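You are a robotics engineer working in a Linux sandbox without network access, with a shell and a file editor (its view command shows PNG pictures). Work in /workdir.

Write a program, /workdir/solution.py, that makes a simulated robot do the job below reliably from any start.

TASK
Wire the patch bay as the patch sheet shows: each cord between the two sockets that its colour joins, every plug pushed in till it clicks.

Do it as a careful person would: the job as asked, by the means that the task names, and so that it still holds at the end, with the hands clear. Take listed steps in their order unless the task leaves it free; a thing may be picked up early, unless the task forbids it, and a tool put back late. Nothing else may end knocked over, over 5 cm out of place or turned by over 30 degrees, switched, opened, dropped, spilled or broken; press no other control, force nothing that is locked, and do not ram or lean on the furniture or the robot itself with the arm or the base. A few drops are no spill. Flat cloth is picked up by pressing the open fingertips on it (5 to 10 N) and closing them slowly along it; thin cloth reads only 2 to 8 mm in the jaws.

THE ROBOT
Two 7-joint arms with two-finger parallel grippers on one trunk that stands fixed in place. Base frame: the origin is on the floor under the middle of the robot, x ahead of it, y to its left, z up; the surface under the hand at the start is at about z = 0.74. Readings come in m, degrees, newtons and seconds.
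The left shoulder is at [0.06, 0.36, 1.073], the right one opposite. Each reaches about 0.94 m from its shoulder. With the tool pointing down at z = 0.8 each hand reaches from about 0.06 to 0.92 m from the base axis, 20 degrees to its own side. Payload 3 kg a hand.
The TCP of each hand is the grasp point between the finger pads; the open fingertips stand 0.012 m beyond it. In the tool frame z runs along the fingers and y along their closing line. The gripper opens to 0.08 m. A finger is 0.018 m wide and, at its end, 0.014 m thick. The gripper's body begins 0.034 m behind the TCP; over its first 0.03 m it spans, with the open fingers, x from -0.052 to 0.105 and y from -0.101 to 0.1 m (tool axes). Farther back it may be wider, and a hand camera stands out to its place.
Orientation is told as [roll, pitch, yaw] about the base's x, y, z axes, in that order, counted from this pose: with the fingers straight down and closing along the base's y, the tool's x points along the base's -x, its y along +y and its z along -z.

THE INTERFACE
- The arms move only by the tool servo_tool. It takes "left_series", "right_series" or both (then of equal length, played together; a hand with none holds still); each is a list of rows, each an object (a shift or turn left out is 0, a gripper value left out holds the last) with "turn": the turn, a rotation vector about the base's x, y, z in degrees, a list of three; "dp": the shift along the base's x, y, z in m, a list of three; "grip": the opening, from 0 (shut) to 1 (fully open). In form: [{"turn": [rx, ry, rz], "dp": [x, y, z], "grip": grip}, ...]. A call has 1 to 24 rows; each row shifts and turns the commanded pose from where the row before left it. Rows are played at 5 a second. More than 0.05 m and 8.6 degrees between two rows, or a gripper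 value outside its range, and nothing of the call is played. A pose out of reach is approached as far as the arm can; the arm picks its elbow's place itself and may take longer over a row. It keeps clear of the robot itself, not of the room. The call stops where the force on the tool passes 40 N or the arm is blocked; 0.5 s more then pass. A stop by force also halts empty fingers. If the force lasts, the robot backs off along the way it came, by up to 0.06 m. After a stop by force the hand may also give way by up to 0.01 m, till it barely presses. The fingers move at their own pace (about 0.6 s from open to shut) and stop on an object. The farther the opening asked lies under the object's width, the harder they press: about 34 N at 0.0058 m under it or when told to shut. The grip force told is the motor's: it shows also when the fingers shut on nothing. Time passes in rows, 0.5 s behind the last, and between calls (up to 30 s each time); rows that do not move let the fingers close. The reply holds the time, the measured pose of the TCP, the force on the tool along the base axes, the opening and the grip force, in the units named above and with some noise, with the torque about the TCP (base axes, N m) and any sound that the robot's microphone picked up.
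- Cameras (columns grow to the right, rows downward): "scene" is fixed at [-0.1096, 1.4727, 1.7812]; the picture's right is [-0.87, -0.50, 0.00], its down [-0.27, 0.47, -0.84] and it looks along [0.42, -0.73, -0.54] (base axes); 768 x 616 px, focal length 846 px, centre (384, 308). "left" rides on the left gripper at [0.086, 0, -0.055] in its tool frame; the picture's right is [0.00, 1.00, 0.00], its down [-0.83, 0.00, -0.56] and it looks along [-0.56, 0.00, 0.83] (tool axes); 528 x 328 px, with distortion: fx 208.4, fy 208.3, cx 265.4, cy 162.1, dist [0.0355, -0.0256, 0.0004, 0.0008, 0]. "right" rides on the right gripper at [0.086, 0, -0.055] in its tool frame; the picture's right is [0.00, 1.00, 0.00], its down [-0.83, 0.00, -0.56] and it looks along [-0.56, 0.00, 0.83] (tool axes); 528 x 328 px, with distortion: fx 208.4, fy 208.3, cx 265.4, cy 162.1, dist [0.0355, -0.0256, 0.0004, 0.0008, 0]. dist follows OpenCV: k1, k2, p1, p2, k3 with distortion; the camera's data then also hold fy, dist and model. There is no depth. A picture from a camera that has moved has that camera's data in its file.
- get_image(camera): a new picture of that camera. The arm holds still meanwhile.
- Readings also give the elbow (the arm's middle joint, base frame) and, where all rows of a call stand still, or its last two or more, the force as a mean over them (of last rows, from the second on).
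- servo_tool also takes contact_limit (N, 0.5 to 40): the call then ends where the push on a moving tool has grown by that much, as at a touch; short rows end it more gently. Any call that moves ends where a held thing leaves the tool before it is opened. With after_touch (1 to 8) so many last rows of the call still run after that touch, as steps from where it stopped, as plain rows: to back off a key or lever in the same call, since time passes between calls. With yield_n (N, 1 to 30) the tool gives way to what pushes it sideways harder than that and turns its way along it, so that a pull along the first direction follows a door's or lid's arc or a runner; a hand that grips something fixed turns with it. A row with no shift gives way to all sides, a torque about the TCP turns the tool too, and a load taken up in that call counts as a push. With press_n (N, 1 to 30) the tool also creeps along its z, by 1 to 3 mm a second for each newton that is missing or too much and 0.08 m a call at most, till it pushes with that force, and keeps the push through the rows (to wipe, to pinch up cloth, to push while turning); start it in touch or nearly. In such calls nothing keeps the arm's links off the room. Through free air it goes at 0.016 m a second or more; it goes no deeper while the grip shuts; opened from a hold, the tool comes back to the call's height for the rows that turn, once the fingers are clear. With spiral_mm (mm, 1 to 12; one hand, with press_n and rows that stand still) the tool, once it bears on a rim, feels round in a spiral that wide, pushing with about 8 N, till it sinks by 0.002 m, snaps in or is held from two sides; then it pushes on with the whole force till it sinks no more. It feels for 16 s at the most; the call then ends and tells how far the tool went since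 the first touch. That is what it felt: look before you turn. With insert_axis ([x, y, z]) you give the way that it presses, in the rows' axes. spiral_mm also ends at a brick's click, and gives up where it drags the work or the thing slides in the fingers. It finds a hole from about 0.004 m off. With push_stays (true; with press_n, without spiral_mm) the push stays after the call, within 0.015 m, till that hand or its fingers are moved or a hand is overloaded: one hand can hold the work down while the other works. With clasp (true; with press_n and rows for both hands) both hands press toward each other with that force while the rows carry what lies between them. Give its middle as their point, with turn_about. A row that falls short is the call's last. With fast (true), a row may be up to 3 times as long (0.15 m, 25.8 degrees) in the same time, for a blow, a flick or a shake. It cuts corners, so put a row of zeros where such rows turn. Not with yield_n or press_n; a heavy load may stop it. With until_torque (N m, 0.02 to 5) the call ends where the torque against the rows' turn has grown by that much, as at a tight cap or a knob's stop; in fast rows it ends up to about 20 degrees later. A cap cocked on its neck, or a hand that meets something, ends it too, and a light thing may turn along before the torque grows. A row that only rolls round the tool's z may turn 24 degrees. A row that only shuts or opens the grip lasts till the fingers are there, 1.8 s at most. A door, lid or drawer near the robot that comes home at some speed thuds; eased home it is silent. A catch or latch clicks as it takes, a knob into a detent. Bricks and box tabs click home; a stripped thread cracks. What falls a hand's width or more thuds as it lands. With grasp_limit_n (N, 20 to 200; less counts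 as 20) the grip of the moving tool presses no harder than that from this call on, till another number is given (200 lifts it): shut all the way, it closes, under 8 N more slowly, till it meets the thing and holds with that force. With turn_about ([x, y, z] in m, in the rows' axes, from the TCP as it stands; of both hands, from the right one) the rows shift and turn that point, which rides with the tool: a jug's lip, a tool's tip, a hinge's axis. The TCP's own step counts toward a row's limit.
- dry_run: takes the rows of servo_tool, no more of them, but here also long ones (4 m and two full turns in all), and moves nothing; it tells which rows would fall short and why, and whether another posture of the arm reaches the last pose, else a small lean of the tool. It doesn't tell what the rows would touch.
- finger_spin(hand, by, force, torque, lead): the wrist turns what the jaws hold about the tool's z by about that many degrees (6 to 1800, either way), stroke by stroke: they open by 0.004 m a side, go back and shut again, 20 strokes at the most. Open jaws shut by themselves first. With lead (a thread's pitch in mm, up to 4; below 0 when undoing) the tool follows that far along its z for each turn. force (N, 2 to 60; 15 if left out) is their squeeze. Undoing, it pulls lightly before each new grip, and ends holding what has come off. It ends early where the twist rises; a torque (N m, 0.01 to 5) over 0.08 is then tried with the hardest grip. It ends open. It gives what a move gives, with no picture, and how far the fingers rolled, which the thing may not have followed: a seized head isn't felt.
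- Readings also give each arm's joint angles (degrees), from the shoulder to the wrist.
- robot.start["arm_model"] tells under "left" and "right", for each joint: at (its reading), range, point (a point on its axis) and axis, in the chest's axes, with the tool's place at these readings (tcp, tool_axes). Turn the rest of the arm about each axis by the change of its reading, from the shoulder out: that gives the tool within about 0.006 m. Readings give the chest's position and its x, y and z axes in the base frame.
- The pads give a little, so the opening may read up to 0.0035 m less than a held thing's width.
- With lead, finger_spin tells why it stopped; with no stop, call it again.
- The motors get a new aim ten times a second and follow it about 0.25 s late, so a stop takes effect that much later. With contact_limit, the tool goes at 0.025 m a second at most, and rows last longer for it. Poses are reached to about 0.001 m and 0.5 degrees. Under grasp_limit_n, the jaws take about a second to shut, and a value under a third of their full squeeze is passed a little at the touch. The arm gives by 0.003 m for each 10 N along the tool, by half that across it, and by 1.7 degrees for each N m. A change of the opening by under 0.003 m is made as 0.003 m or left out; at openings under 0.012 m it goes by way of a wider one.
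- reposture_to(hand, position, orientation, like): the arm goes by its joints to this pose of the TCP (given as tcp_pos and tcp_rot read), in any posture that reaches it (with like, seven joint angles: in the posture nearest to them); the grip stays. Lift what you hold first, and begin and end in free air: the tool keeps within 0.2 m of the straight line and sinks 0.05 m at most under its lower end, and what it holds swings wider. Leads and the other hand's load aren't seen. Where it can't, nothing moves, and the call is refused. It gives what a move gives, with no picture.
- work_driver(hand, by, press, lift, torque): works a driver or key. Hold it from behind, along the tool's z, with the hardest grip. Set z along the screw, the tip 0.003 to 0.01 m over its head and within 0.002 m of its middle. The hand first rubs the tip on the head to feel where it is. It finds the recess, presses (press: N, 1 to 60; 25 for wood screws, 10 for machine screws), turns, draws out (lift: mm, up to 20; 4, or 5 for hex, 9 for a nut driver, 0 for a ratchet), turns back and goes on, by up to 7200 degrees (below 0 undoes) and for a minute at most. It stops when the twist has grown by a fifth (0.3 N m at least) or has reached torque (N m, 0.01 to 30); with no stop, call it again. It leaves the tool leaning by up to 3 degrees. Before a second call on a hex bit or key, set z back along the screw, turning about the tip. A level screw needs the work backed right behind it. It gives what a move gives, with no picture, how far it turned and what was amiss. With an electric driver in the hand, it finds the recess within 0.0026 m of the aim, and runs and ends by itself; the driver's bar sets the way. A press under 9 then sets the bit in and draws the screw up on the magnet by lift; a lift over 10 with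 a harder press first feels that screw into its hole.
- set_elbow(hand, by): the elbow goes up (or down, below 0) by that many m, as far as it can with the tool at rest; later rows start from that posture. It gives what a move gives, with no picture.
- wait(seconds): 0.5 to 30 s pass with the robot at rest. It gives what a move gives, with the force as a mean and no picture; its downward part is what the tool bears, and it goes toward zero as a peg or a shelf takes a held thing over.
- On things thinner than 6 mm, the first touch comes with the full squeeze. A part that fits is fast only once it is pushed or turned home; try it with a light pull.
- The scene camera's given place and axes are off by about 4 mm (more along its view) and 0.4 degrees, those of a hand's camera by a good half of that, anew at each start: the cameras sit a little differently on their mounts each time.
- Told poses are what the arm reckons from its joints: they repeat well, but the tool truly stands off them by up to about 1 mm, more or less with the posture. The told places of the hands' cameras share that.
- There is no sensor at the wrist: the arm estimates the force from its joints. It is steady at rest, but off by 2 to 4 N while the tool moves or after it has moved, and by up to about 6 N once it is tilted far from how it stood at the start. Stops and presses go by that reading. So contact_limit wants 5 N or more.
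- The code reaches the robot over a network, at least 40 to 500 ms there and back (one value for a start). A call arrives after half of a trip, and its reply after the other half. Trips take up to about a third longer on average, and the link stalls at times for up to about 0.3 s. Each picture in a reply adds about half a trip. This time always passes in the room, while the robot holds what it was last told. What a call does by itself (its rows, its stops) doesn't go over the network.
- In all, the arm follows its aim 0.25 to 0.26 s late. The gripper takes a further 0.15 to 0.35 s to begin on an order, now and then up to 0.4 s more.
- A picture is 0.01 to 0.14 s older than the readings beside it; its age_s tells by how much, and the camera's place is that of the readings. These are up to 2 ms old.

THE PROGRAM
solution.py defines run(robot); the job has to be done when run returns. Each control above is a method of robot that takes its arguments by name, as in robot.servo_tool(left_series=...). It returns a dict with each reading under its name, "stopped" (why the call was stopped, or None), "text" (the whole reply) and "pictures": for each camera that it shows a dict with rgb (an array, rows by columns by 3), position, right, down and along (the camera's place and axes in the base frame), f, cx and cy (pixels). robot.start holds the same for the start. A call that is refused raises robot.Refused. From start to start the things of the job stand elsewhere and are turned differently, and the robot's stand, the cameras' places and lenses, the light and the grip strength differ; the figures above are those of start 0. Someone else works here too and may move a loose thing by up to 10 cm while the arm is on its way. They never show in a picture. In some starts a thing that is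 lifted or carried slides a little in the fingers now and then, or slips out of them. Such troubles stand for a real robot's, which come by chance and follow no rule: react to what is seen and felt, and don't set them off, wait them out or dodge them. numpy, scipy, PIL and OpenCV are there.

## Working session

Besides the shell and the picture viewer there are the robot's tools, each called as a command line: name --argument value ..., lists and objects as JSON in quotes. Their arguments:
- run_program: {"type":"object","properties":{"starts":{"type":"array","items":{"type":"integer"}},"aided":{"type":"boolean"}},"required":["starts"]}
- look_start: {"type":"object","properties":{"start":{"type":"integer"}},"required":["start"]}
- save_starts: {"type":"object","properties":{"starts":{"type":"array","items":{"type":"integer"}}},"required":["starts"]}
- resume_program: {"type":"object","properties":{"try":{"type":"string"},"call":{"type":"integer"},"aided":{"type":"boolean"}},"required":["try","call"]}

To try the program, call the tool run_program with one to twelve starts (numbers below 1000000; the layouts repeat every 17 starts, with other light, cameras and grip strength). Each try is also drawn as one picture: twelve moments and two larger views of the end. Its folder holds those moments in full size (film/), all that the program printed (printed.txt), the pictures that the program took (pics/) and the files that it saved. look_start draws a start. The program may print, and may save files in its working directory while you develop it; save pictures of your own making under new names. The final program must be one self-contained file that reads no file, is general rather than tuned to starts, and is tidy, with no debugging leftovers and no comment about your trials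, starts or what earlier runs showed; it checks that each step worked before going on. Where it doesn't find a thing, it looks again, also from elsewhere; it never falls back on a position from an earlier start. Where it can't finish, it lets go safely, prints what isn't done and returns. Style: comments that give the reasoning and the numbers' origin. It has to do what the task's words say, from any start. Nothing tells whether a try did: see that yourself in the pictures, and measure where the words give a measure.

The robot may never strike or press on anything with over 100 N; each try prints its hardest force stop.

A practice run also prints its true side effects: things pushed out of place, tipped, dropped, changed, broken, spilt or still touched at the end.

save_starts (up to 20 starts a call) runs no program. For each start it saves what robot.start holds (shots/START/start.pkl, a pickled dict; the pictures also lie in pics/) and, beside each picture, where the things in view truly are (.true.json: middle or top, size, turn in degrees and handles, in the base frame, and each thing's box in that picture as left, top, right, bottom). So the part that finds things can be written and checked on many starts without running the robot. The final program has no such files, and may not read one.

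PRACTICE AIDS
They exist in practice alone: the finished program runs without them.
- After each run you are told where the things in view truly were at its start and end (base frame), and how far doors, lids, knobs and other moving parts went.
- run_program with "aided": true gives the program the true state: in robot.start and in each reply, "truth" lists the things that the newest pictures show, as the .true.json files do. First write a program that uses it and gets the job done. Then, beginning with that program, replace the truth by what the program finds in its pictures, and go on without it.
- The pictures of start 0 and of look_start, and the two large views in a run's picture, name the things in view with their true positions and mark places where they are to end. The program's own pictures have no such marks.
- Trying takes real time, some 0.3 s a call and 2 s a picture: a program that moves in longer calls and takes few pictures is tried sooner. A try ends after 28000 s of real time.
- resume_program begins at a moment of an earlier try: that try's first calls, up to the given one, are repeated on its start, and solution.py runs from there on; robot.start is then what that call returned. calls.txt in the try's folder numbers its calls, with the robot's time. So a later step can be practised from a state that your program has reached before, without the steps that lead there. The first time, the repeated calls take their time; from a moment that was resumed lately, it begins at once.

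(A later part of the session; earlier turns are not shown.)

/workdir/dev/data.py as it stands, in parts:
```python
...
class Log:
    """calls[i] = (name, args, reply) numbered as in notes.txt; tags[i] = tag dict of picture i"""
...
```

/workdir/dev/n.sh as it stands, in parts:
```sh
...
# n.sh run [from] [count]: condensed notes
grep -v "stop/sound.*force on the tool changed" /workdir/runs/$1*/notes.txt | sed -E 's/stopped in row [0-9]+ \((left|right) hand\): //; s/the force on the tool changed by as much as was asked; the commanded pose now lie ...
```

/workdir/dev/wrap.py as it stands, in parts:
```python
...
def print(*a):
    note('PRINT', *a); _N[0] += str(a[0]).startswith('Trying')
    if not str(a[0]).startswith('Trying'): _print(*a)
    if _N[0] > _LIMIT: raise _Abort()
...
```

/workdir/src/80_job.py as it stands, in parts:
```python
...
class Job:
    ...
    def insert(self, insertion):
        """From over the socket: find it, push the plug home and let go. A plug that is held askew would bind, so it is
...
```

run_program --starts '[41,42,43,44,45,46,47,48,49,50,51,54]' --aided false

```text
start 41: the program ran to its end; ended at 1557 s after 607 calls; force stops 0; side effects: none; picture: runs/021_start41/film.png
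truly, at the start (base frame, m): green patch cord middle [0.663, 0.37, 0.743]; green cord plug middle [0.537, 0.348, 0.747], turned 6.0 degrees; green cord plug middle [0.537, 0.389, 0.748], turned -96.0 degrees; red patch cord middle [0.54, 0.352, 0.744]; red cord plug middle [0.416, 0.384, 0.747], turned -113.0 degrees; red cord plug middle [0.432, 0.422, 0.747], turned -113.0 degrees; white patch cord middle [0.581, 0.559, 0.743]; white cord plug middle [0.457, 0.527, 0.747], turned 96.0 degrees; white cord plug middle [0.454, 0.569, 0.747], turned -86.0 degrees; blue patch cord middle [0.672, -0.19, 0.743]; blue cord plug middle [0.545, -0.187, 0.747], turned 85.0 degrees; blue cord plug middle [0.551, -0.147, 0.747], turned 78.0 degrees; orange patch cord middle [0.712, -0.262, 0.743]; orange cord plug middle [0.582, -0.269, 0.747], turned 91.0 degrees; orange cord plug middle [0.591, -0.234, 0.747], turned -96.0 degrees; yellow patch cord middle [0.516, -0.277, 0.743]
truly, at the end (base frame, m): green patch cord middle [0.652, 0.066, 0.811]; green cord plug middle [0.582, 0.035, 0.796], turned 85.0 degrees; green cord plug middle [0.638, 0.121, 0.796], turned 141.0 degrees; red patch cord middle [0.587, 0.215, 0.915]; red cord plug middle [0.638, 0.251, 0.796], turned -125.0 degrees; red cord plug middle [0.582, 0.165, 0.796], turned 81.0 degrees; white patch cord middle [0.657, -0.031, 0.888]; white cord plug middle [0.582, -0.051, 0.796], turned 3.0 degrees; white cord plug middle [0.638, 0.035, 0.796], turned 167.0 degrees; blue patch cord middle [0.632, 0.16, 0.911]; blue cord plug middle [0.638, 0.079, 0.796], turned 109.0 degrees; blue cord plug middle [0.582, 0.207, 0.796], turned -31.0 degrees; orange patch cord middle [0.566, -0.002, 0.892]; orange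 cord plug middle [0.638, -0.051, 0.795], turned -89.0 degrees; orange cord plug middle [0.582, 0.078, 0.796], turned 126.0 degrees; yellow patch cord middle [0.655, 0.231, 0.807]
All cords are wired.

start 42: the program ran to its end; ended at 1642 s after 601 calls; force stops 0; side effects: none; picture: runs/021_start42/film.png
truly, at the start (base frame, m): green patch cord middle [0.675, 0.143, 0.743]; green cord plug middle [0.552, 0.106, 0.747], turned 98.0 degrees; green cord plug middle [0.547, 0.148, 0.747], turned -84.0 degrees; red patch cord middle [0.572, 0.177, 0.743]; red cord plug middle [0.446, 0.149, 0.747], turned -95.0 degrees; red cord plug middle [0.449, 0.191, 0.747], turned 85.0 degrees; white patch cord middle [0.649, 0.365, 0.743]; white cord plug middle [0.538, 0.302, 0.747], turned 111.0 degrees; white cord plug middle [0.524, 0.341, 0.747], turned -71.0 degrees; blue patch cord middle [0.569, -0.27, 0.744]; blue cord plug middle [0.492, -0.271, 0.747], turned -53.0 degrees; blue cord plug middle [0.467, -0.238, 0.747], turned 127.0 degrees; orange patch cord middle [0.595, -0.398, 0.743]; orange cord plug middle [0.47, -0.424, 0.747], turned -88.0 degrees; orange cord plug middle [0.468, -0.382, 0.747], turned 93.0 degrees; yellow patch cord middle [0.605, -0.579, 0.743]
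truly, at the end (base frame, m): green patch cord middle [0.621, -0.112, 0.811]; green cord plug middle [0.688, -0.079, 0.796], turned -77.0 degrees; green cord plug middle [0.632, -0.165, 0.796], turned 6.0 degrees; red patch cord middle [0.652, 0.016, 0.917]; red cord plug middle [0.632, -0.036, 0.796], turned -98.0 degrees; red cord plug middle [0.688, 0.05, 0.796], turned 69.0 degrees; white patch cord middle [0.697, -0.23, 0.899]; white cord plug middle [0.632, -0.251, 0.796], turned 4.0 degrees; white cord plug middle [0.688, -0.165, 0.796], turned 157.0 degrees; blue patch cord middle [0.715, -0.052, 0.835]; blue cord plug middle [0.688, -0.122, 0.796], turned 137.0 degrees; blue cord plug middle [0.632, 0.007, 0.796], turned 26.0 degrees; orange patch cord middle [0.621, -0.207, 0.899]; orange cord plug middle [0.632, -0.122, 0.796], turned -81.0 degrees; orange cord plug middle [0.688, -0.251, 0.796], turned 128.0 degrees; yellow patch cord middle [0.679, 0.047, 0.915]
All cords are wired.

start 43: the program ran to its end; ended at 1821 s after 733 calls; force stops 1, the hardest at 42 N; side effects: none; picture: runs/021_start43/film.png
truly, at the start (base frame, m): green patch cord middle [0.563, 0.183, 0.743]; green cord plug middle [0.447, 0.132, 0.747], turned 106.0 degrees; green cord plug middle [0.437, 0.164, 0.747], turned -75.0 degrees; red patch cord middle [0.532, 0.214, 0.746]; red cord plug middle [0.4, 0.232, 0.747], turned -104.0 degrees; red cord plug middle [0.424, 0.274, 0.747], turned -106.0 degrees; white patch cord middle [0.546, 0.346, 0.743]; white cord plug middle [0.421, 0.319, 0.747], turned 93.0 degrees; white cord plug middle [0.419, 0.361, 0.747], turned -88.0 degrees; blue patch cord middle [0.566, -0.212, 0.776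]; blue cord plug middle [0.463, -0.263, 0.747], turned 112.0 degrees; blue cord plug middle [0.447, -0.223, 0.747], turned 112.0 degrees; orange patch cord middle [0.752, -0.336, 0.743]; orange cord plug middle [0.626, -0.356, 0.747], turned -91.0 degrees; orange cord plug middle [0.626, -0.314, 0.747], turned 90.0 degrees; yellow patch cord middle [0.53, -0.531, 0.743]
truly, at the end (base frame, m): green patch cord middle [0.646, -0.094, 0.901]; green cord plug middle [0.582, -0.115, 0.796], turned -37.0 degrees; green cord plug middle [0.638, -0.029, 0.796], turned -157.0 degrees; red patch cord middle [0.585, 0.037, 0.907]; red cord plug middle [0.638, 0.1, 0.796], turned -143.0 degrees; red cord plug middle [0.582, 0.015, 0.796], turned 172.0 degrees; white patch cord middle [0.608, -0.14, 0.915]; white cord plug middle [0.638, -0.115, 0.796], turned 153.0 degrees; white cord plug middle [0.582, -0.201, 0.796], turned 6.0 degrees; blue patch cord middle [0.602, -0.054, 0.841]; blue cord plug middle [0.638, -0.072, 0.796], turned -40.0 degrees; blue cord plug middle [0.582, 0.057, 0.796], turned -139.0 degrees; orange patch cord middle [0.66, -0.107, 0.878]; orange cord plug middle [0.638, -0.2, 0.796], turned 98.0 degrees; orange cord plug middle [0.582, -0.072, 0.796], turned -68.0 degrees; yellow patch cord middle [0.61, 0.041, 0.91]
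All cords are wired.

start 44: the program ran to its end; ended at 1475 s after 612 calls; force stops 0; side effects: pb white b is still touched; picture: runs/021_start44/film.png
truly, at the start (base frame, m): green patch cord middle [0.552, 0.133, 0.743]; green cord plug middle [0.438, 0.073, 0.747], turned -100.0 degrees; green cord plug middle [0.437, 0.115, 0.747], turned -89.0 degrees; red patch cord middle [0.792, 0.329, 0.743]; red cord plug middle [0.669, 0.295, 0.747], turned -84.0 degrees; red cord plug middle [0.665, 0.336, 0.747], turned 97.0 degrees; white patch cord middle [0.696, 0.401, 0.743]; white cord plug middle [0.568, 0.401, 0.747], turned 81.0 degrees; white cord plug middle [0.575, 0.442, 0.747], turned -100.0 degrees; blue patch cord middle [0.693, -0.324, 0.744]; blue cord plug middle [0.561, -0.323, 0.747], turned 83.0 degrees; blue cord plug middle [0.577, -0.284, 0.747], turned 84.0 degrees; orange patch cord middle [0.716, -0.375, 0.744]; orange cord plug middle [0.597, -0.424, 0.747], turned 104.0 degrees; orange cord plug middle [0.59, -0.385, 0.747], turned 101.0 degrees; yellow patch cord middle [0.556, -0.372, 0.743]
truly, at the end (base frame, m): green patch cord middle [0.716, -0.069, 0.865]; green cord plug middle [0.632, -0.114, 0.796], turned -24.0 degrees; green cord plug middle [0.688, -0.029, 0.796], turned -122.0 degrees; red patch cord middle [0.792, 0.329, 0.743]; red cord plug middle [0.669, 0.295, 0.747], turned -84.0 degrees; red cord plug middle [0.665, 0.336, 0.747], turned 97.0 degrees; white patch cord middle [0.404, 0.014, 1.029]; white cord plug middle [0.397, -0.007, 0.832], turned -107.0 degrees; white cord plug middle [0.385, 0.058, 1.163], turned 58.0 degrees; blue patch cord middle [0.698, 0.006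, 0.83]; blue cord plug middle [0.688, -0.072, 0.796], turned -113.0 degrees; blue cord plug middle [0.632, 0.057, 0.796], turned -77.0 degrees; orange patch cord middle [0.635, -0.277, 0.774]; orange cord plug middle [0.613, -0.403, 0.751], turned 18.0 degrees; orange cord plug middle [0.579, -0.375, 0.748], turned -71.0 degrees; yellow patch cord middle [0.555, -0.375, 0.743]
aborted

start 45: the program ran to its end; ended at 1238 s after 447 calls; force stops 0; side effects: none; picture: runs/021_start45/film.png
truly, at the start (base frame, m): green patch cord middle [0.702, 0.227, 0.743]; green cord plug middle [0.578, 0.195, 0.747], turned 96.0 degrees; green cord plug middle [0.575, 0.237, 0.747], turned -86.0 degrees; red patch cord middle [0.594, 0.305, 0.743]; red cord plug middle [0.478, 0.251, 0.747], turned -75.0 degrees; red cord plug middle [0.467, 0.291, 0.747], turned 106.0 degrees; white patch cord middle [0.639, 0.447, 0.743]; white cord plug middle [0.522, 0.395, 0.747], turned 105.0 degrees; white cord plug middle [0.512, 0.436, 0.747], turned -76.0 degrees; blue patch cord middle [0.56, -0.325, 0.743]; blue cord plug middle [0.431, -0.311, 0.747], turned -120.0 degrees; blue cord plug middle [0.452, -0.274, 0.747], turned 61.0 degrees; orange patch cord middle [0.628, -0.379, 0.743]; orange cord plug middle [0.502, -0.401, 0.747], turned -90.0 degrees; orange cord plug middle [0.502, -0.359, 0.747], turned 91.0 degrees; yellow patch cord middle [0.513, -0.433, 0.743]
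truly, at the end (base frame, m): green patch cord middle [0.625, -0.054, 0.913]; green cord plug middle [0.582, -0.115, 0.796], turned 73.0 degrees; green cord plug middle [0.638, -0.029, 0.796], turned -123.0 degrees; red patch cord middle [0.582, 0.07, 0.912]; red cord plug middle [0.638, 0.1, 0.796], turned -123.0 degrees; red cord plug middle [0.582, 0.014, 0.796], turned 83.0 degrees; white patch cord middle [0.63, -0.161, 0.916]; white cord plug middle [0.582, -0.201, 0.796], turned 5.0 degrees; white cord plug middle [0.638, -0.115, 0.796], turned -126.0 degrees; blue patch cord middle [0.602, -0.009, 0.917]; blue cord plug middle [0.638, -0.072, 0.796], turned 108.0 degrees; blue cord plug middle [0.582, 0.057, 0.796], turned -30.0 degrees; orange patch cord middle [0.582, -0.147, 0.91]; orange cord plug middle [0.582, -0.072, 0.796], turned -82.0 degrees; orange cord plug middle [0.638, -0.201, 0.796], turned 71.0 degrees; yellow patch cord middle [0.629, 0.083, 0.918]
All cords are wired.

start 46: the program ran to its end; ended at 1321 s after 478 calls; force stops 0; side effects: none; picture: runs/021_start46/film.png
truly, at the start (base frame, m): green patch cord middle [0.548, 0.333, 0.743]; green cord plug middle [0.418, 0.342, 0.747], turned 68.0 degrees; green cord plug middle [0.436, 0.38, 0.747], turned -116.0 degrees; red patch cord middle [0.675, 0.441, 0.743]; red cord plug middle [0.547, 0.434, 0.747], turned -97.0 degrees; red cord plug middle [0.552, 0.476, 0.747], turned 84.0 degrees; white patch cord middle [0.721, 0.64, 0.743]; white cord plug middle [0.619, 0.563, 0.747], turned 118.0 degrees; white cord plug middle [0.599, 0.6, 0.747], turned -63.0 degrees; blue patch cord middle [0.557, -0.115, 0.743]; blue cord plug middle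 [0.442, -0.069, 0.747], turned -114.0 degrees; blue cord plug middle [0.459, -0.031, 0.747], turned 67.0 degrees; orange patch cord middle [0.711, -0.264, 0.743]; orange cord plug middle [0.584, -0.277, 0.747], turned -94.0 degrees; orange cord plug middle [0.586, -0.236, 0.747], turned 87.0 degrees; yellow patch cord middle [0.667, -0.371, 0.743]
truly, at the end (base frame, m): green patch cord middle [0.618, 0.095, 0.915]; green cord plug middle [0.582, 0.035, 0.796], turned 64.0 degrees; green cord plug middle [0.638, 0.121, 0.796], turned -112.0 degrees; red patch cord middle [0.593, 0.213, 0.917]; red cord plug middle [0.638, 0.25, 0.796], turned -123.0 degrees; red cord plug middle [0.582, 0.164, 0.796], turned 82.0 degrees; white patch cord middle [0.664, -0.029, 0.853]; white cord plug middle [0.582, -0.051, 0.796], turned 4.0 degrees; white cord plug middle [0.638, 0.035, 0.796], turned 162.0 degrees; blue patch cord middle [0.592, 0.122, 0.905]; blue cord plug middle [0.582, 0.207, 0.796], turned 3.0 degrees; blue cord plug middle [0.638, 0.078, 0.796], turned 165.0 degrees; orange patch cord middle [0.616, 0.021, 0.917]; orange cord plug middle [0.638, -0.051, 0.796], turned 98.0 degrees; orange cord plug middle [0.582, 0.078, 0.796], turned -56.0 degrees; yellow patch cord middle [0.618, 0.23, 0.92]
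All cords are wired.

start 47: the program ran to its end; ended at 912 s after 356 calls; force stops 0; side effects: pb green a is still touched; pb green b is still touched; pb green cord is still touched; picture: runs/021_start47/film.png
truly, at the start (base frame, m): green patch cord middle [0.509, 0.328, 0.743]; green cord plug middle [0.396, 0.284, 0.747], turned 93.0 degrees; green cord plug middle [0.41, 0.324, 0.747], turned 72.0 degrees; red patch cord middle [0.753, 0.504, 0.743]; red cord plug middle [0.626, 0.486, 0.747], turned -92.0 degrees; red cord plug middle [0.627, 0.528, 0.747], turned 89.0 degrees; white patch cord middle [0.681, 0.6, 0.743]; white cord plug middle [0.554, 0.586, 0.747], turned 87.0 degrees; white cord plug middle [0.557, 0.628, 0.747], turned -94.0 degrees; blue patch cord middle [0.609, -0.092, 0.746]; blue cord plug middle [0.491, -0.063, 0.747], turned -105.0 degrees; blue cord plug middle [0.5, -0.022, 0.747], turned -110.0 degrees; orange patch cord middle [0.544, -0.114, 0.744]; orange cord plug middle [0.434, -0.176, 0.747], turned 82.0 degrees; orange cord plug middle [0.419, -0.141, 0.747], turned 112.0 degrees; yellow patch cord middle [0.486, -0.191, 0.745]
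truly, at the end (base frame, m): green patch cord middle [0.446, 0.114, 1.129]; green cord plug middle [0.387, -0.039, 1.07], turned 34.0 degrees; green cord plug middle [0.45, 0.18, 1.027], turned -2.0 degrees; red patch cord middle [0.753, 0.504, 0.743]; red cord plug middle [0.626, 0.486, 0.747], turned -92.0 degrees; red cord plug middle [0.627, 0.528, 0.747], turned 89.0 degrees; white patch cord middle [0.681, 0.6, 0.743]; white cord plug middle [0.554, 0.586, 0.747], turned 87.0 degrees; white cord plug middle [0.557, 0.628, 0.747], turned -94.0 degrees; blue patch cord middle [0.608, -0.094, 0.746]; blue cord plug middle [0.491, -0.06, 0.747], turned -111.0 degrees; blue cord plug middle [0.502, -0.019, 0.747], turned 67.0 degrees; orange patch cord middle [0.545, -0.115, 0.744]; orange cord plug middle [0.434, -0.176, 0.747], turned 82.0 degrees; orange cord plug middle [0.421, -0.147, 0.747], turned -69.0 degrees; yellow patch cord middle [0.486, -0.191, 0.745]
aborted

start 48: the program ran to its end; ended at 1168 s after 497 calls; force stops 0; side effects: none; picture: runs/021_start48/film.png
truly, at the start (base frame, m): green patch cord middle [0.642, 0.283, 0.743]; green cord plug middle [0.554, 0.191, 0.747], turned 129.0 degrees; green cord plug middle [0.53, 0.223, 0.747], turned 126.0 degrees; red patch cord middle [0.547, 0.269, 0.744]; red cord plug middle [0.429, 0.221, 0.747], turned 102.0 degrees; red cord plug middle [0.419, 0.262, 0.747], turned 102.0 degrees; white patch cord middle [0.511, 0.422, 0.743]; white cord plug middle [0.404, 0.352, 0.747], turned 115.0 degrees; white cord plug middle [0.387, 0.39, 0.747], turned -67.0 degrees; blue patch cord middle [0.575, -0.258, 0.744]; blue cord plug middle [0.474, -0.241,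 0.747], turned -78.0 degrees; blue cord plug middle [0.466, -0.2, 0.747], turned 101.0 degrees; orange patch cord middle [0.698, -0.395, 0.743]; orange cord plug middle [0.572, -0.416, 0.747], turned -90.0 degrees; orange cord plug middle [0.571, -0.374, 0.747], turned 91.0 degrees; yellow patch cord middle [0.494, -0.472, 0.743]
truly, at the end (base frame, m): green patch cord middle [0.657, -0.067, 0.83]; green cord plug middle [0.582, -0.114, 0.796], turned 60.0 degrees; green cord plug middle [0.638, -0.028, 0.796], turned -106.0 degrees; red patch cord middle [0.695, -0.044, 0.782]; red cord plug middle [0.612, -0.094, 0.797], turned 88.0 degrees; red cord plug middle [0.705, 0.096, 0.747], turned 177.0 degrees; white patch cord middle [0.604, -0.131, 0.912]; white cord plug middle [0.638, -0.115, 0.796], turned 137.0 degrees; white cord plug middle [0.582, -0.201, 0.796], turned 23.0 degrees; blue patch cord middle [0.637, -0.012, 0.883]; blue cord plug middle [0.582, 0.057, 0.796], turned 122.0 degrees; blue cord plug middle [0.638, -0.072, 0.796], turned -42.0 degrees; orange patch cord middle [0.698, -0.395, 0.743]; orange cord plug middle [0.572, -0.416, 0.747], turned -90.0 degrees; orange cord plug middle [0.571, -0.374, 0.747], turned 91.0 degrees; yellow patch cord middle [0.631, 0.099, 0.914]
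aborted

start 49: the program ran to its end; ended at 1589 s after 608 calls; force stops 0; side effects: none; picture: runs/021_start49/film.png
truly, at the start (base frame, m): green patch cord middle [0.618, 0.265, 0.744]; green cord plug middle [0.489, 0.277, 0.747], turned 63.0 degrees; green cord plug middle [0.51, 0.314, 0.747], turned -119.0 degrees; red patch cord middle [0.662, 0.393, 0.743]; red cord plug middle [0.534, 0.387, 0.747], turned -98.0 degrees; red cord plug middle [0.539, 0.429, 0.747], turned 84.0 degrees; white patch cord middle [0.517, 0.523, 0.743]; white cord plug middle [0.403, 0.466, 0.747], turned 108.0 degrees; white cord plug middle [0.39, 0.506, 0.747], turned -74.0 degrees; blue patch cord middle [0.523, -0.133, 0.743]; blue cord plug middle [0.423, -0.129, 0.747], turned -69.0 degrees; blue cord plug middle [0.408, -0.09, 0.747], turned 111.0 degrees; orange patch cord middle [0.743, -0.319, 0.743]; orange cord plug middle [0.617, -0.341, 0.747], turned -90.0 degrees; orange cord plug middle [0.617, -0.299, 0.747], turned 91.0 degrees; yellow patch cord middle [0.606, -0.386, 0.743]
truly, at the end (base frame, m): green patch cord middle [0.65, 0.02, 0.812]; green cord plug middle [0.582, -0.015, 0.796], turned 89.0 degrees; green cord plug middle [0.638, 0.071, 0.796], turned 139.0 degrees; red patch cord middle [0.638, 0.136, 0.91]; red cord plug middle [0.582, 0.114, 0.796], turned 82.0 degrees; red cord plug middle [0.638, 0.2, 0.796], turned -123.0 degrees; white patch cord middle [0.601, -0.024, 0.906]; white cord plug middle [0.638, -0.015, 0.796], turned 166.0 degrees; white cord plug middle [0.582, -0.101, 0.796], turned 2.0 degrees; blue patch cord middle [0.645, 0.098, 0.831]; blue cord plug middle [0.638, 0.028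, 0.796], turned -167.0 degrees; blue cord plug middle [0.582, 0.157, 0.796], turned -89.0 degrees; orange patch cord middle [0.58, -0.043, 0.908]; orange cord plug middle [0.582, 0.028, 0.796], turned -82.0 degrees; orange cord plug middle [0.638, -0.101, 0.796], turned 103.0 degrees; yellow patch cord middle [0.633, 0.204, 0.911]
All cords are wired.

start 50: the program ran to its end; ended at 1528 s after 534 calls; force stops 0; side effects: none; picture: runs/021_start50/film.png
truly, at the start (base frame, m): green patch cord middle [0.57, 0.21, 0.743]; green cord plug middle [0.443, 0.18, 0.747], turned 84.0 degrees; green cord plug middle [0.449, 0.222, 0.747], turned -98.0 degrees; red patch cord middle [0.648, 0.309, 0.743]; red cord plug middle [0.528, 0.272, 0.747], turned 102.0 degrees; red cord plug middle [0.52, 0.309, 0.747], turned 96.0 degrees; white patch cord middle [0.62, 0.34, 0.746]; white cord plug middle [0.509, 0.41, 0.747], turned 49.0 degrees; white cord plug middle [0.559, 0.453, 0.747], turned 37.0 degrees; blue patch cord middle [0.587, -0.188, 0.745]; blue cord plug middle [0.499, -0.166, 0.747], turned -74.0 degrees; blue cord plug middle [0.488, -0.125, 0.747], turned 106.0 degrees; orange patch cord middle [0.564, -0.281, 0.743]; orange cord plug middle [0.46, -0.355, 0.747], turned -64.0 degrees; orange cord plug middle [0.442, -0.317, 0.747], turned 116.0 degrees; yellow patch cord middle [0.694, -0.429, 0.743]
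truly, at the end (base frame, m): green patch cord middle [0.634, 0.0, 0.903]; green cord plug middle [0.688, 0.022, 0.796], turned 110.0 degrees; green cord plug middle [0.632, -0.064, 0.796], turned -3.0 degrees; red patch cord middle [0.666, 0.098, 0.919]; red cord plug middle [0.632, 0.065, 0.796], turned 80.0 degrees; red cord plug middle [0.688, 0.151, 0.796], turned -113.0 degrees; white patch cord middle [0.68, -0.118, 0.916]; white cord plug middle [0.632, -0.15, 0.795], turned 15.0 degrees; white cord plug middle [0.688, -0.064, 0.796], turned -140.0 degrees; blue patch cord middle [0.663, 0.01, 0.894]; blue cord plug middle [0.632, 0.108, 0.796], turned -173.0 degrees; blue cord plug middle [0.688, -0.022, 0.796], turned -47.0 degrees; orange patch cord middle [0.626, -0.105, 0.904]; orange cord plug middle [0.632, -0.022, 0.796], turned -50.0 degrees; orange cord plug middle [0.688, -0.151, 0.796], turned 123.0 degrees; yellow patch cord middle [0.665, 0.079, 0.898]
All cords are wired.

start 51: the program ran to its end; ended at 1494 s after 571 calls; force stops 0; side effects: none; picture: runs/021_start51/film.png
truly, at the start (base frame, m): green patch cord middle [0.548, 0.262, 0.744]; green cord plug middle [0.44, 0.234, 0.747], turned 58.0 degrees; green cord plug middle [0.463, 0.269, 0.747], turned 63.0 degrees; red patch cord middle [0.63, 0.46, 0.743]; red cord plug middle [0.514, 0.408, 0.747], turned -76.0 degrees; red cord plug middle [0.503, 0.448, 0.747], turned 105.0 degrees; white patch cord middle [0.813, 0.55, 0.743]; white cord plug middle [0.686, 0.532, 0.747], turned 90.0 degrees; white cord plug middle [0.687, 0.574, 0.747], turned -92.0 degrees; blue patch cord middle [0.606, -0.113, 0.744]; blue cord plug middle [0.493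, -0.14, 0.747], turned -68.0 degrees; blue cord plug middle [0.477, -0.101, 0.747], turned 113.0 degrees; orange patch cord middle [0.604, -0.218, 0.743]; orange cord plug middle [0.487, -0.269, 0.747], turned -77.0 degrees; orange cord plug middle [0.477, -0.228, 0.747], turned 104.0 degrees; yellow patch cord middle [0.585, -0.419, 0.743]
truly, at the end (base frame, m): green patch cord middle [0.706, 0.091, 0.821]; green cord plug middle [0.632, 0.036, 0.796], turned -42.0 degrees; green cord plug middle [0.688, 0.121, 0.796], turned -130.0 degrees; red patch cord middle [0.644, 0.207, 0.916]; red cord plug middle [0.688, 0.25, 0.796], turned -131.0 degrees; red cord plug middle [0.632, 0.164, 0.796], turned 108.0 degrees; white patch cord middle [0.716, -0.03, 0.841]; white cord plug middle [0.632, -0.051, 0.796], turned 14.0 degrees; white cord plug middle [0.688, 0.035, 0.796], turned -172.0 degrees; blue patch cord middle [0.696, 0.171, 0.894]; blue cord plug middle [0.632, 0.207, 0.796], turned -158.0 degrees; blue cord plug middle [0.688, 0.078, 0.796], turned -54.0 degrees; orange patch cord middle [0.668, 0.053, 0.864]; orange cord plug middle [0.688, -0.051, 0.796], turned 118.0 degrees; orange cord plug middle [0.632, 0.078, 0.796], turned -70.0 degrees; yellow patch cord middle [0.664, 0.23, 0.92]
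All cords are wired.

start 54: the program ran to its end; ended at 1216 s after 488 calls; force stops 0; side effects: none; picture: runs/021_start54/film.png
truly, at the start (base frame, m): green patch cord middle [0.703, 0.161, 0.744]; green cord plug middle [0.579, 0.139, 0.747], turned -114.0 degrees; green cord plug middle [0.596, 0.178, 0.747], turned -114.0 degrees; red patch cord middle [0.69, 0.292, 0.743]; red cord plug middle [0.575, 0.237, 0.747], turned -74.0 degrees; red cord plug middle [0.563, 0.277, 0.747], turned 107.0 degrees; white patch cord middle [0.654, 0.388, 0.743]; white cord plug middle [0.528, 0.364, 0.747], turned 92.0 degrees; white cord plug middle [0.527, 0.406, 0.747], turned -89.0 degrees; blue patch cord middle [0.632, -0.269, 0.743]; blue cord plug middle [0.523, -0.301, 0.747], turned -63.0 degrees; blue cord plug middle [0.504, -0.264, 0.747], turned 117.0 degrees; orange patch cord middle [0.768, -0.425, 0.743]; orange cord plug middle [0.64, -0.419, 0.747], turned -102.0 degrees; orange cord plug middle [0.649, -0.378, 0.747], turned 79.0 degrees; yellow patch cord middle [0.657, -0.422, 0.744]
truly, at the end (base frame, m): green patch cord middle [0.741, -0.053, 0.849]; green cord plug middle [0.738, -0.029, 0.796], turned 67.0 degrees; green cord plug middle [0.682, -0.114, 0.796], turned 152.0 degrees; red patch cord middle [0.693, 0.066, 0.917]; red cord plug middle [0.738, 0.1, 0.796], turned -104.0 degrees; red cord plug middle [0.682, 0.015, 0.796], turned 85.0 degrees; white patch cord middle [0.703, -0.13, 0.911]; white cord plug middle [0.738, -0.115, 0.796], turned 142.0 degrees; white cord plug middle [0.682, -0.201, 0.795], turned 17.0 degrees; blue patch cord middle [0.765, 0.007, 0.879]; blue cord plug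 middle [0.738, -0.072, 0.796], turned 129.0 degrees; blue cord plug middle [0.682, 0.057, 0.795], turned 25.0 degrees; orange patch cord middle [0.682, -0.142, 0.909]; orange cord plug middle [0.682, -0.072, 0.796], turned -82.0 degrees; orange cord plug middle [0.738, -0.201, 0.796], turned 96.0 degrees; yellow patch cord middle [0.721, 0.085, 0.919]
All cords are wired.
```

```bash
cd /workdir; for s in 41 42 43 45 46 49 50 51 54; do echo "== $s"; grep -E "PRINT|stop/sound|snag|stray|swing" runs/021_start$s/notes.txt | grep -v "None snap" | sed 's/the force on the tool changed by as much as was asked; the commanded pose now lies on the row.s line, as far along as the tool got/LIM/; s/PRINT Trying again: //; s/stopped in row/r/' | grep -v "did not arrive (r " | cut -c1-130; done
```

```text
== 41
#35 t60   stop/sound r 7 (left hand): LIM None
#278 t695   stop/sound r 14 (left hand): LIM None
#279 t700   stop/sound r 6 (right hand): LIM None
#284 t719   stop/sound None thud
#423 t1088 the orange plug was not seen hanging still.
#441 t1128 the orange plug was not seen hanging still.
#484 t1242 the orange plug was not seen hanging still.
#500 t1283 the orange cord hangs in the hand's way.
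#517 t1326 the orange plug was not seen hanging still.
#607 t1557 PRINT All cords are wired.
== 42
#151 t378 the right hand missed the blue plug.
#502 t1368 the orange plug did not click.
#519 t1414   stop/sound None pop
#573 t1566   stop/sound r 5 (left hand): LIM None
#601 t1642 PRINT All cords are wired.
== 43
#72 t150 the left hand missed the green plug.
#146 t333   stop/sound r 5 (right hand): LIM None
#204 t477 the blue plug was not seen hanging still.
#387 t992   stop/sound r 5 (left hand): LIM None
#387 t992 the fingers met something on their way to the red plug.
#404 t1026   stop/sound r 6 (left hand): LIM None
#404 t1026 the fingers met something on their way to the red plug.
#422 t1063   stop/sound r 6 (right hand): LIM None
#422 t1063 the fingers met something on their way to the red plug.
#439 t1094   stop/sound r 6 (left hand): LIM None
#439 t1094 the fingers met something on their way to the red plug.
#455 t1121   stop/sound r 7 (left hand): LIM None
#468 t1143 the red plug was not seen hanging still.
#483 t1186   stop/sound r 5 (left hand): the force on the tool passed its limit at 42 N (the readings are from after the stop); th
#508 t1244 stray right [0.4586 0.0348 0.8521 175.9 72.8 11.4] ([0.4494 -0.0402 0.8861 205.4 65.4 5.7], [0.4403 -0.1152 0.9200 195.
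#510 t1248 the right arm's joints would throw it off its way.
#512 t1262   stop/sound r 6 (left hand): LIM None
#527 t1292 the red plug was not seen hanging still.
#543 t1333 the red plug was not seen hanging still.
#656 t1629   stop/sound r 9 (left hand): the held thing left the tool; the commanded pose is now the measured one None
#732 t1821 PRINT All cords are wired.
== 45
#304 t817   stop/sound r 5 (right hand): LIM None
#447 t1238 PRINT All cords are wired.
== 46
#478 t1321 PRINT All cords are wired.
== 49
#58 t105   stop/sound r 7 (left hand): the held thing left the tool; the commanded pose is now the measured one thud
#188 t448 the blue plug did not click.
#252 t619 the blue plug did not click.
#317 t804   stop/sound r 5 (left hand): LIM None
#359 t908 the white plug slipped out of the right hand.
#360 t913   stop/sound None thud
#608 t1589 PRINT All cords are wired.
== 50
#49 t101 the green plug was not seen hanging still.
#66 t148 the green cord hangs in the hand's way.
#103 t267   stop/sound r 2 (left hand): LIM None
#103 t267 snag [-0.0010 0.0070 -0.0031 -1.0 -0.5000 -0.8000]
#180 t477   stop/sound r 12 (left hand): LIM None
#181 t482   stop/sound r 6 (left hand): LIM None
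#186 t503   stop/sound None thud
#272 t754 swing left [-119.7 25.9 154.0 147.3 -32.9 43.9 -123.5] [33.2 -23.6 0.2694 148.6 -16.8 39.1 -135.1]
#464 t1325 the orange plug was not seen hanging still.
#532 t1528 PRINT All cords are wired.
== 51
#55 t99 the left hand missed the green plug.
#118 t276   stop/sound r 5 (right hand): LIM None
#268 t671   stop/sound r 5 (right hand): LIM None
#387 t1010   stop/sound r 3 (right hand): the held thing left the tool; the commanded pose is now the measured one None
#430 t1120   stop/sound r 5 (left hand): LIM None
#489 t1290   stop/sound r 6 (left hand): the held thing left the tool; the commanded pose is now the measured one thud
#530 t1394   stop/sound r 6 (right hand): LIM None
#571 t1494 PRINT All cords are wired.
== 54
#75 t149 the green cord hangs in the hand's way.
#488 t1216 PRINT All cords are wired.
```

```bash
cd /workdir && cat > dev/s.sh <<'E'
#!/bin/bash
# short notes: dev/s.sh run [exclude]
sed 's/the force on the tool changed by as much as was asked; the commanded pose now lies on the row.s line, as far along as the tool got/LIM/; s/PRINT Trying again: //; s/stopped in row/r/; s/stop.sound//; s/the commanded pose is now the measured one//' /workdir/runs/$1/notes.txt | grep -v -E "None snap|did not arrive \(r |${2:-peck|grip|close|hanging \(}" | sed -E 's/([0-9]\.[0-9]{3})[0-9]/\1/g; s/\.000//g' | cut -c1-${W:-170}
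E
chmod +x dev/s.sh; dev/s.sh 021_start47; dev/s.sh 021_start44
```

```text
#30 t46 pick green (0.826, 0.826) [0.406 0.281 0.747] right [160.2 -16.0 0] -74 0.028 3.52 False
#48 t84 take left [42.8 46.7 12.0] -66 0.016 6.05
#55 t107    r 12 (left hand): LIM None
#55 t107 short right [0.394 -0.038 1.1 184.5 18.4 -0.400] [0.400 -0.049 1.1 180.0 20.0 0] [32.7 -22.2 13.7 143.7 -9.5 44.1 -132.5]
#56 t112    r 5 (right hand): LIM None
#56 t112 short right [0.399 -0.035 1.0 182.9 20.1 -1.1] [0.400 -0.049 0.930 180.0 20.0 0] [29.2 -14.6 16.7 149.6 -17.5 29.9 -123.1]
#61 t131    None thud
#73 t155 take left [51.5 50.0 6.2] -66 0.016 3.72
#81 t180    r 13 (right hand): LIM None
#81 t180 short right [0.395 -0.038 1.1 184.9 18.2 -0.300] [0.400 -0.049 1.1 180.0 20.0 0] [31.4 -22.3 14.8 143.7 -8.7 44.2 -133.5]
#82 t184    r 5 (right hand): LIM None
#82 t184 short right [0.398 -0.036 1.0 183.4 20.0 -0.600] [0.400 -0.049 0.930 180.0 20.0 0] [28.5 -16.1 17.6 149.0 -15.4 32.0 -125.3]
#87 t204    None thud
#99 t228 take left [51.9 49.4 6.7] -66 0.018 3.27
#107 t244    r 4 (left hand): the held thing left the tool;  None
#107 t244 short right [0.360 -0.009 1.1 207.0 -0.300 0.200] [0.400 -0.049 1.1 180.0 20.0 0] [38.4 -17.7 9.9 126.0 3.0 71.7 -160.2]
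#109 t248 elbow left 0.031 [-80.6 28.2 112.4 148.2 -1.2 42.7 92.5] [14.4 -11.4 18.4 146.1 37.3 51.4 64.2] 016
#109 t248 swing left [-80.6 28.2 112.4 148.2 -1.2 42.7 92.5] [14.4 -11.4 18.4 146.1 37.3 51.4 64.2]
#122 t278 take left [39.4 46.9 9.5] -66 0.017 3.91
#130 t303    r 14 (left hand): LIM None
#130 t303 short right [0.395 -0.039 1.1 184.0 18.9 -0.600] [0.400 -0.049 1.1 180.0 20.0 0] [30.5 -22.6 15.8 144.2 -8.8 43.4 -132.6]
#131 t307    r 5 (right hand): LIM None
#131 t307 short right [0.398 -0.036 1.0 182.8 20.5 -0.900] [0.400 -0.049 0.930 180.0 20.0 0] [27.2 -15.7 18.8 149.6 -16.3 30.6 -123.9]
#136 t327    None thud
#148 t350 take left [40.4 48.0 10.8] -66 0.019 3.51
#157 t376    r 14 (right hand): LIM None
#157 t376 short right [0.395 -0.038 1.1 183.8 19.0 -0.500] [0.400 -0.049 1.1 180.0 20.0 0] [29.9 -22.7 16.5 144.0 -8.6 43.6 -132.5]
#158 t381    r 5 (left hand): LIM None
#158 t381 short right [0.397 -0.036 1.0 182.8 20.3 -0.800] [0.400 -0.049 0.930 180.0 20.0 0] [26.7 -15.6 19.5 149.5 -15.8 30.7 -124.2]
#163 t400    None thud
#174 t422 take left [40.2 48.7 10.5] -66 0.017 3.57
#182 t446    r 12 (right hand): LIM None
#182 t446 short right [0.389 -0.030 1.1 189.1 14.9 -0.500] [0.400 -0.049 1.1 180.0 20.0 0] [31.9 -22.2 14.7 140.8 -4.1 48.6 -140.7]
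#183 t451    None thud
#196 t475 take left [39.4 47.8 9.6] -66 0.018 3.61
#204 t500    r 14 (right hand): LIM None
#204 t500 short right [0.396 -0.040 1.1 183.9 19.0 -0.200] [0.400 -0.049 1.1 180.0 20.0 0] [28.9 -22.7 17.2 144.0 -8.4 43.7 -132.9]
#205 t504    r 5 (left hand): LIM None
#205 t504 short right [0.398 -0.037 1.0 183.1 20.1 -0.700] [0.400 -0.049 0.930 180.0 20.0 0] [26.1 -15.9 19.9 149.3 -14.9 31.2 -125.4]
#210 t523    None thud
#222 t547 take left [39.7 48.1 10.0] -66 0.018 3.56
#230 t564    r 5 (left hand): the held thing left the tool;  None
#230 t564 short right [0.364 -0.013 1.1 204.9 1.7 0.200] [0.400 -0.049 1.1 180.0 20.0 0] [36.1 -18.8 11.6 128.3 3.0 68.6 -158.8]
#232 t568 elbow left 0.025 [-85.8 23.9 116.3 146.9 4.5 47.2 80.1] [13.6 -10.9 16.9 145.1 34.2 54.9 57.8] 058
#232 t568 swing left [-85.8 23.9 116.3 146.9 4.5 47.2 80.1] [13.6 -10.9 16.9 145.1 34.2 54.9 57.8]
#235 t575    None thud
#246 t599 take left [39.6 49.5 10.0] -66 0.018 3.44
#254 t624    r 14 (left hand): LIM None
#254 t624 short right [0.396 -0.038 1.1 183.7 19.1 -0.400] [0.400 -0.049 1.1 180.0 20.0 0] [28.8 -22.5 17.4 144.0 -8.4 43.3 -132.6]
#255 t628    r 5 (left hand): LIM None
#255 t628 short right [0.399 -0.036 1.0 182.8 20.4 -1.1] [0.400 -0.049 0.930 180.0 20.0 0] [25.6 -15.2 20.3 149.7 -15.8 29.7 -124.3]
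#260 t648    None thud
#272 t671 take left [40.2 48.3 10.6] -66 0.018 3.5
#280 t696    r 14 (right hand): LIM None
#280 t696 short right [0.396 -0.038 1.1 183.7 18.9 -0.200] [0.400 -0.049 1.1 180.0 20.0 0] [28.4 -22.5 17.9 143.8 -8.2 43.7 -132.6]
#281 t701    r 5 (left hand): LIM None
#281 t701 short right [0.399 -0.036 1.0 182.7 20.3 -0.600] [0.400 -0.049 0.930 180.0 20.0 0] [25.1 -15.4 20.9 149.4 -15.7 30.7 -124.2]
#286 t720    None thud
#298 t744 take left [39.5 48.8 9.8] -66 0.018 3.41
#306 t769    r 14 (right hand): LIM None
#306 t769 short right [0.395 -0.038 1.1 184.0 18.8 -0.200] [0.400 -0.049 1.1 180.0 20.0 0] [28.2 -22.6 18.1 143.8 -7.8 43.8 -133.2]
#307 t774    r 5 (right hand): LIM None
#307 t774 short right [0.398 -0.036 1.0 182.7 20.4 -0.700] [0.400 -0.049 0.930 180.0 20.0 0] [24.3 -14.6 21.6 149.9 -16.5 29.2 -123.4]
#312 t793    None thud
#323 t816 take left [39.7 47.1 9.9] -66 0.019 3.62
#331 t841    r 14 (left hand): LIM None
#331 t841 short right [0.395 -0.038 1.1 183.4 18.8 -0.300] [0.400 -0.049 1.1 180.0 20.0 0] [27.7 -22.6 18.7 143.9 -7.7 43.7 -132.6]
#332 t845    r 5 (right hand): LIM None
#332 t845 short right [0.397 -0.036 1.0 182.9 20.0 -0.500] [0.400 -0.049 0.930 180.0 20.0 0] [24.8 -15.9 21.4 149.2 -14.5 31.4 -125.3]
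#337 t865    None thud
#348 t887 take left [39.0 46.8 9.0] -66 0.018 3.7
#356 t912    r 14 (left hand): LIM None
#356 t912 short right [0.397 -0.038 1.1 183.7 19.0 -0.600] [0.400 -0.049 1.1 180.0 20.0 0] [27.6 -22.6 18.5 144.0 -7.5 43.2 -133.4]
#356 t912 real 2098 s
#31 t47 pick green (0.858, 0.839) [0.449 0.073 0.747] right [182.0 -16.0 0] -74 0.028 2.55 False
#49 t84 take left [85.1 67.7 -5.1] -66 0.014 4.11
#62 t136 plan green (0, 3) left 67.5 -66 True 2.08
#77 t177 plan green (1, 5) right 165 -74.1 False 1.66
#82 t187 push 0 -0.0021 (4.8, -0.3, -1.2) r 19 (right hand): LIM snap
#91 t211 pick blue (0.849, 0.801) [0.571 -0.325 0.747] right [-7.4 -20.0 -0] 110 0.021 17.7 False
#95 t221    r 7 (right hand): LIM None
#95 t221 down [-0 0 0.002 0.166 -0 -0.099]
#109 t246 take left [-165.4 72.0 -0.372] -74 0.029 1.97
#135 t313 take right [-85.5 59.8 -11.8] -66 0.019 2.23
#145 t362 plan blue (0, 4) right -60 -66 True 2.13
#154 t376 push 0 0.0058 (-2.2, -2.4, 4.4) r 12 (right hand): LIM 
#159 t384 push 1 -018 (0, 1, 3.7) r 18 (right hand): LIM snap
#165 t410 plan blue (1, 1) left -165 -74 False 1.6
#170 t420 push 0 -0.0012 (-2.8, 4.3, 4) r 18 (left hand): LIM snap
#179 t444 pick white (0.894, 0.89) [0.584 0.440 0.747] left [-190.2 -24.0 0] -66 0.028 1.9 False
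#198 t483 take right [-79.7 66.5 -5.2] -66 0.015 2.81
#209 t532 plan white (0, 5) right -67.5 -66 True 2.02
#214 t538 ease [0.700 -0.100 -18.1]
#219 t548 push 0 -0.0022 (-2.6, -1.3, 6.5) r 18 (right hand): LIM snap
#226 t579 plan white (1, 7) left -165 -65.9 False 0.868
#232 t586 ease [-0.100 -0.200 -15.1]
#237 t596 push 0 0.0028 (-3.1, 2.1, 5.3) r 19 (left hand): LIM 
#242 t604 push 1 0.0058 (-2.2, 2.8, 3.8) r 15 (left hand): LIM 
#247 t616 press 30 r 2 (left hand): it sank and bears again, or is held from two sides;  [0 -0 -0 -0.700 -0.500 -1.1] None
#252 t623 push 3 0.0088 (-1.8, 2, 3.6) r 15 (left hand): LIM 
#257 t631 push 4 0.0068 (-2, 2.5, 6.3) r 15 (left hand): LIM 
#257 t631 the white plug did not click.
#271 t669    None pop
#283 t694 take left [-126.3 58.6 26.6] -66 0.022 2.82
#296 t746 plan white (0, 5) right -75 -46 False 0.257
#304 t756 ease [-0.500 -0.500 -16.1]
#309 t765 push 0 -0.0022 (-3.5, -0.7, 6.2) r 19 (right hand): LIM snap
#315 t796 plan white (1, 7) left -165 -66 False 0.867
#321 t803 ease [-0.500 0.100 -14.7]
#326 t814 push 0 -018 (-4.9, 4.4, 2.4) r 19 (left hand): LIM 
#331 t821 push 1 0.0068 (-0.7, 0, 1.7) r 15 (left hand): LIM 
#336 t838 press 30 r 2 (left hand): it sank and bears again, or is held from two sides;  [-0.001 -0 -0 0.200 1.4 -0.900] None
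#341 t846 push 3 0.0098 (-1.5, 1.1, 5.2) r 15 (left hand): LIM 
#346 t854 push 4 0.0068 (-1.9, 0.7, 4.7) r 15 (left hand): LIM 
#346 t854 the white plug did not click.
#361 t893    None pop
#373 t918 the white cord hangs in the hand's way.
#390 t958 the white plug was not seen hanging still.
#406 t998 the white plug was not seen hanging still.
#423 t1045 the white cord hangs in the hand's way.
#441 t1087 pick white (0.883, 0.73) [0.430 -0.088 0.747] left [-221.0 -16.0 0] -74 0.028 4.69 False
#460 t1128 the white plug was not seen hanging still.
#478 t1173 the white plug was not seen hanging still.
#498 t1220 pick white (0.909, 0.867) [0.407 0.022 0.747] left [-167.7 -16.0 0] -74 0.028 4.45 False
#517 t1257 the white plug was not seen hanging still.
#533 t1298 the white plug was not seen hanging still.
#549 t1339 the white plug was not seen hanging still.
#568 t1382 pick white (0.895, 0.871) [0.470 0.128 0.749] left [-53.1 -14.6 -0] -66 0.028 2.54 False
#587 t1417 take right [-97.4 36.5 -48.7] -58 0.018 10
#595 t1444    r 2 (right hand): the held thing left the tool;  thud
#595 t1444 short right [0.545 -0.159 1.1 -74.4 58.1 0.500] [0.689 -0.198 1.1 -75.0 58.0 0] [12.2 3.0 -7.5 123.3 58.6 79.3 53.5]
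#609 t1474 the white plug was not seen hanging still.
#609 t1474 real 2985 s
```

```bash
cd /workdir && W=150 dev/s.sh 021_start48 'peck|grip|close|hanging \(|ease|push 0 .*snap'; X=1 python - <<'E'
import sys; sys.path.insert(0,'dev')
from data import *
for s in (41,42,43,44,45,46,47,48,49,50,51,54):
    L=Log(f'021_start{s}'); f=[r[h+'_finger_force'] for n,a,r in L.calls for h in ('left','right') if h+'_finger_force' in r and .0115<r[h+'_gripper_width']<.0155]
    print(s,np.percentile(f,[10,50,90]).round(1))
E
```

```text
#32 t49 pick green (0.872, 0.83) [0.538 0.227 0.747] left [-143.3 -24.0 0] -66 0.028 7.11 False
#51 t87 take right [159.8 72.6 -5.5] -74 0.029 2.09
#66 t138 plan green (0, 3) left 67.5 -66.1 True 2.13
#82 t181 plan green (1, 5) right 165 -74 False 1.7
#96 t216 pick blue (0.839, 0.831) [0.476 -0.199 0.747] right [10.8 0 -0] 90 0.028 9.51 False
#113 t246 the blue plug was not seen hanging still.
#131 t287 take left [-183.2 83.8 -17.3] -66 0.027 3.25
#156 t356 take right [-40.2 40.2 -30.4] -66 0.016 7.36
#166 t404 plan blue (0, 4) right -60 -66 True 2.16
#181 t445 plan blue (1, 1) left -165 -66 False 1.41
#216 t505 pick white (0.897, 0.892) [0.397 0.393 0.747] left [-156.3 -24.0 0] -66 0.028 4.44 False
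#234 t540 take right [-79.2 66.0 -4.6] -66 0.015 2.75
#244 t588 plan white (0, 5) right -67.5 -66 True 2.06
#260 t634 plan white (1, 7) left -165 -66.4 False 0.907
#276 t669 pick yellow (0.802, 0.8) [0.401 -0.399 0.747] right [152.3 -24.0 0] -66 0.028 2.81 False
#294 t704 take left [91.8 67.2 1.9] -66 0.017 3.37
#305 t753 plan yellow (0, 1) left 67.5 -66 True 2.12
#326 t808 plan yellow (1, 0) right 158 -66.1 False 1.21
#345 t851 there is no room to take a red plug.
#354 t870 there is no room to take a red plug.
#368 t899 there is no room to take a red plug.
#382 t927 there is no room to take a red plug.
#397 t957 there is no room to take a red plug.
#411 t985 there is no room to take a red plug.
#425 t1014 there is no room to take a red plug.
#440 t1046 there is no room to take a red plug.
#454 t1076 there is no room to take a red plug.
#468 t1106 there is no room to take a red plug.
#483 t1138 there is no room to take a red plug.
#497 t1168 there is no room to take a red plug.
#497 t1168 real 2071 s
41 [28.6 29.  29.4]
42 [22.6 23.  23.4]
43 [37.6 38.  38.4]
44 [38.6 39.  39.4]
45 [38.6 39.  39.4]
46 [34.7 35.  35.4]
47 [28.6 29.  29.4]
48 [43.6 44.  44.4]
49 [27.6 28.  28.4]
50 [22.6 23.  23.4]
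51 [39.6 40.  40.4]
54 [25.6 26.  26.4]
```

```bash
cd /workdir && cat dev/lv.py; python dev/lv.py 021_start47 40-56 3 && cp v/m.png v/m47.png; ls runs/021_start47/film
```

```text
# lv.py run i,j,k|a-b cols [scale]
from data import *
L=Log(sys.argv[1]); idx=[]
for t in sys.argv[2].split(','):
    idx+=L.pics(*map(int,t.split('-'))) if '-' in t else [min(L.pics(),key=lambda i:abs(i-int(t)+0.1))]
k=float(sys.argv[4]) if len(sys.argv)>4 else 1; ims=[]
for i in idx:
    c,p=L.pic(i); im=p['rgb']
    if c=='scene':
        q=(np.array([float(os.environ.get("X",0.62)),L.reading(i)['left_tcp_pos'][1]*0+float(os.environ.get('Y',0)),float(os.environ.get("Z",0.85))])-p['position']); u=p['cx']+p['f']*q@p['right']/(q@p['along']); v=p['cy']+p['f']*q@p['down']/(q@p['along'])
        z=p['f']/(q@p['along'])*0.75/528
        im=cv2.warpAffine(im,np.array([[z,0,u-264*z],[0,z,v-164*z]]),(528,328),flags=cv2.WARP_INVERSE_MAP|cv2.INTER_CUBIC)
    im=np.clip(im*(135/np.percentile(im,60)),0,255).astype(np.uint8) if np.percentile(im,60)<110 and np.percentile(im,60)>60 else im
    im=cv2.resize(im,None,fx=k,fy=k,interpolation=cv2.INTER_CUBIC if k>1 else cv2.INTER_AREA)
    cv2.putText(im,f"{i} {c} {L.tags.get(i,{}).get('tag','')}",(5,18),0,0.6,(255,255,0),2); ims.append(im)
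save('m',tile(ims,int(sys.argv[3])))
00_0s.png
01_34s.png
02_61s.png
03_107s.png
04_148s.png
05_214s.png
06_272s.png
07_376s.png
08_472s.png
09_659s.png
10_783s.png
11_912s.png
```

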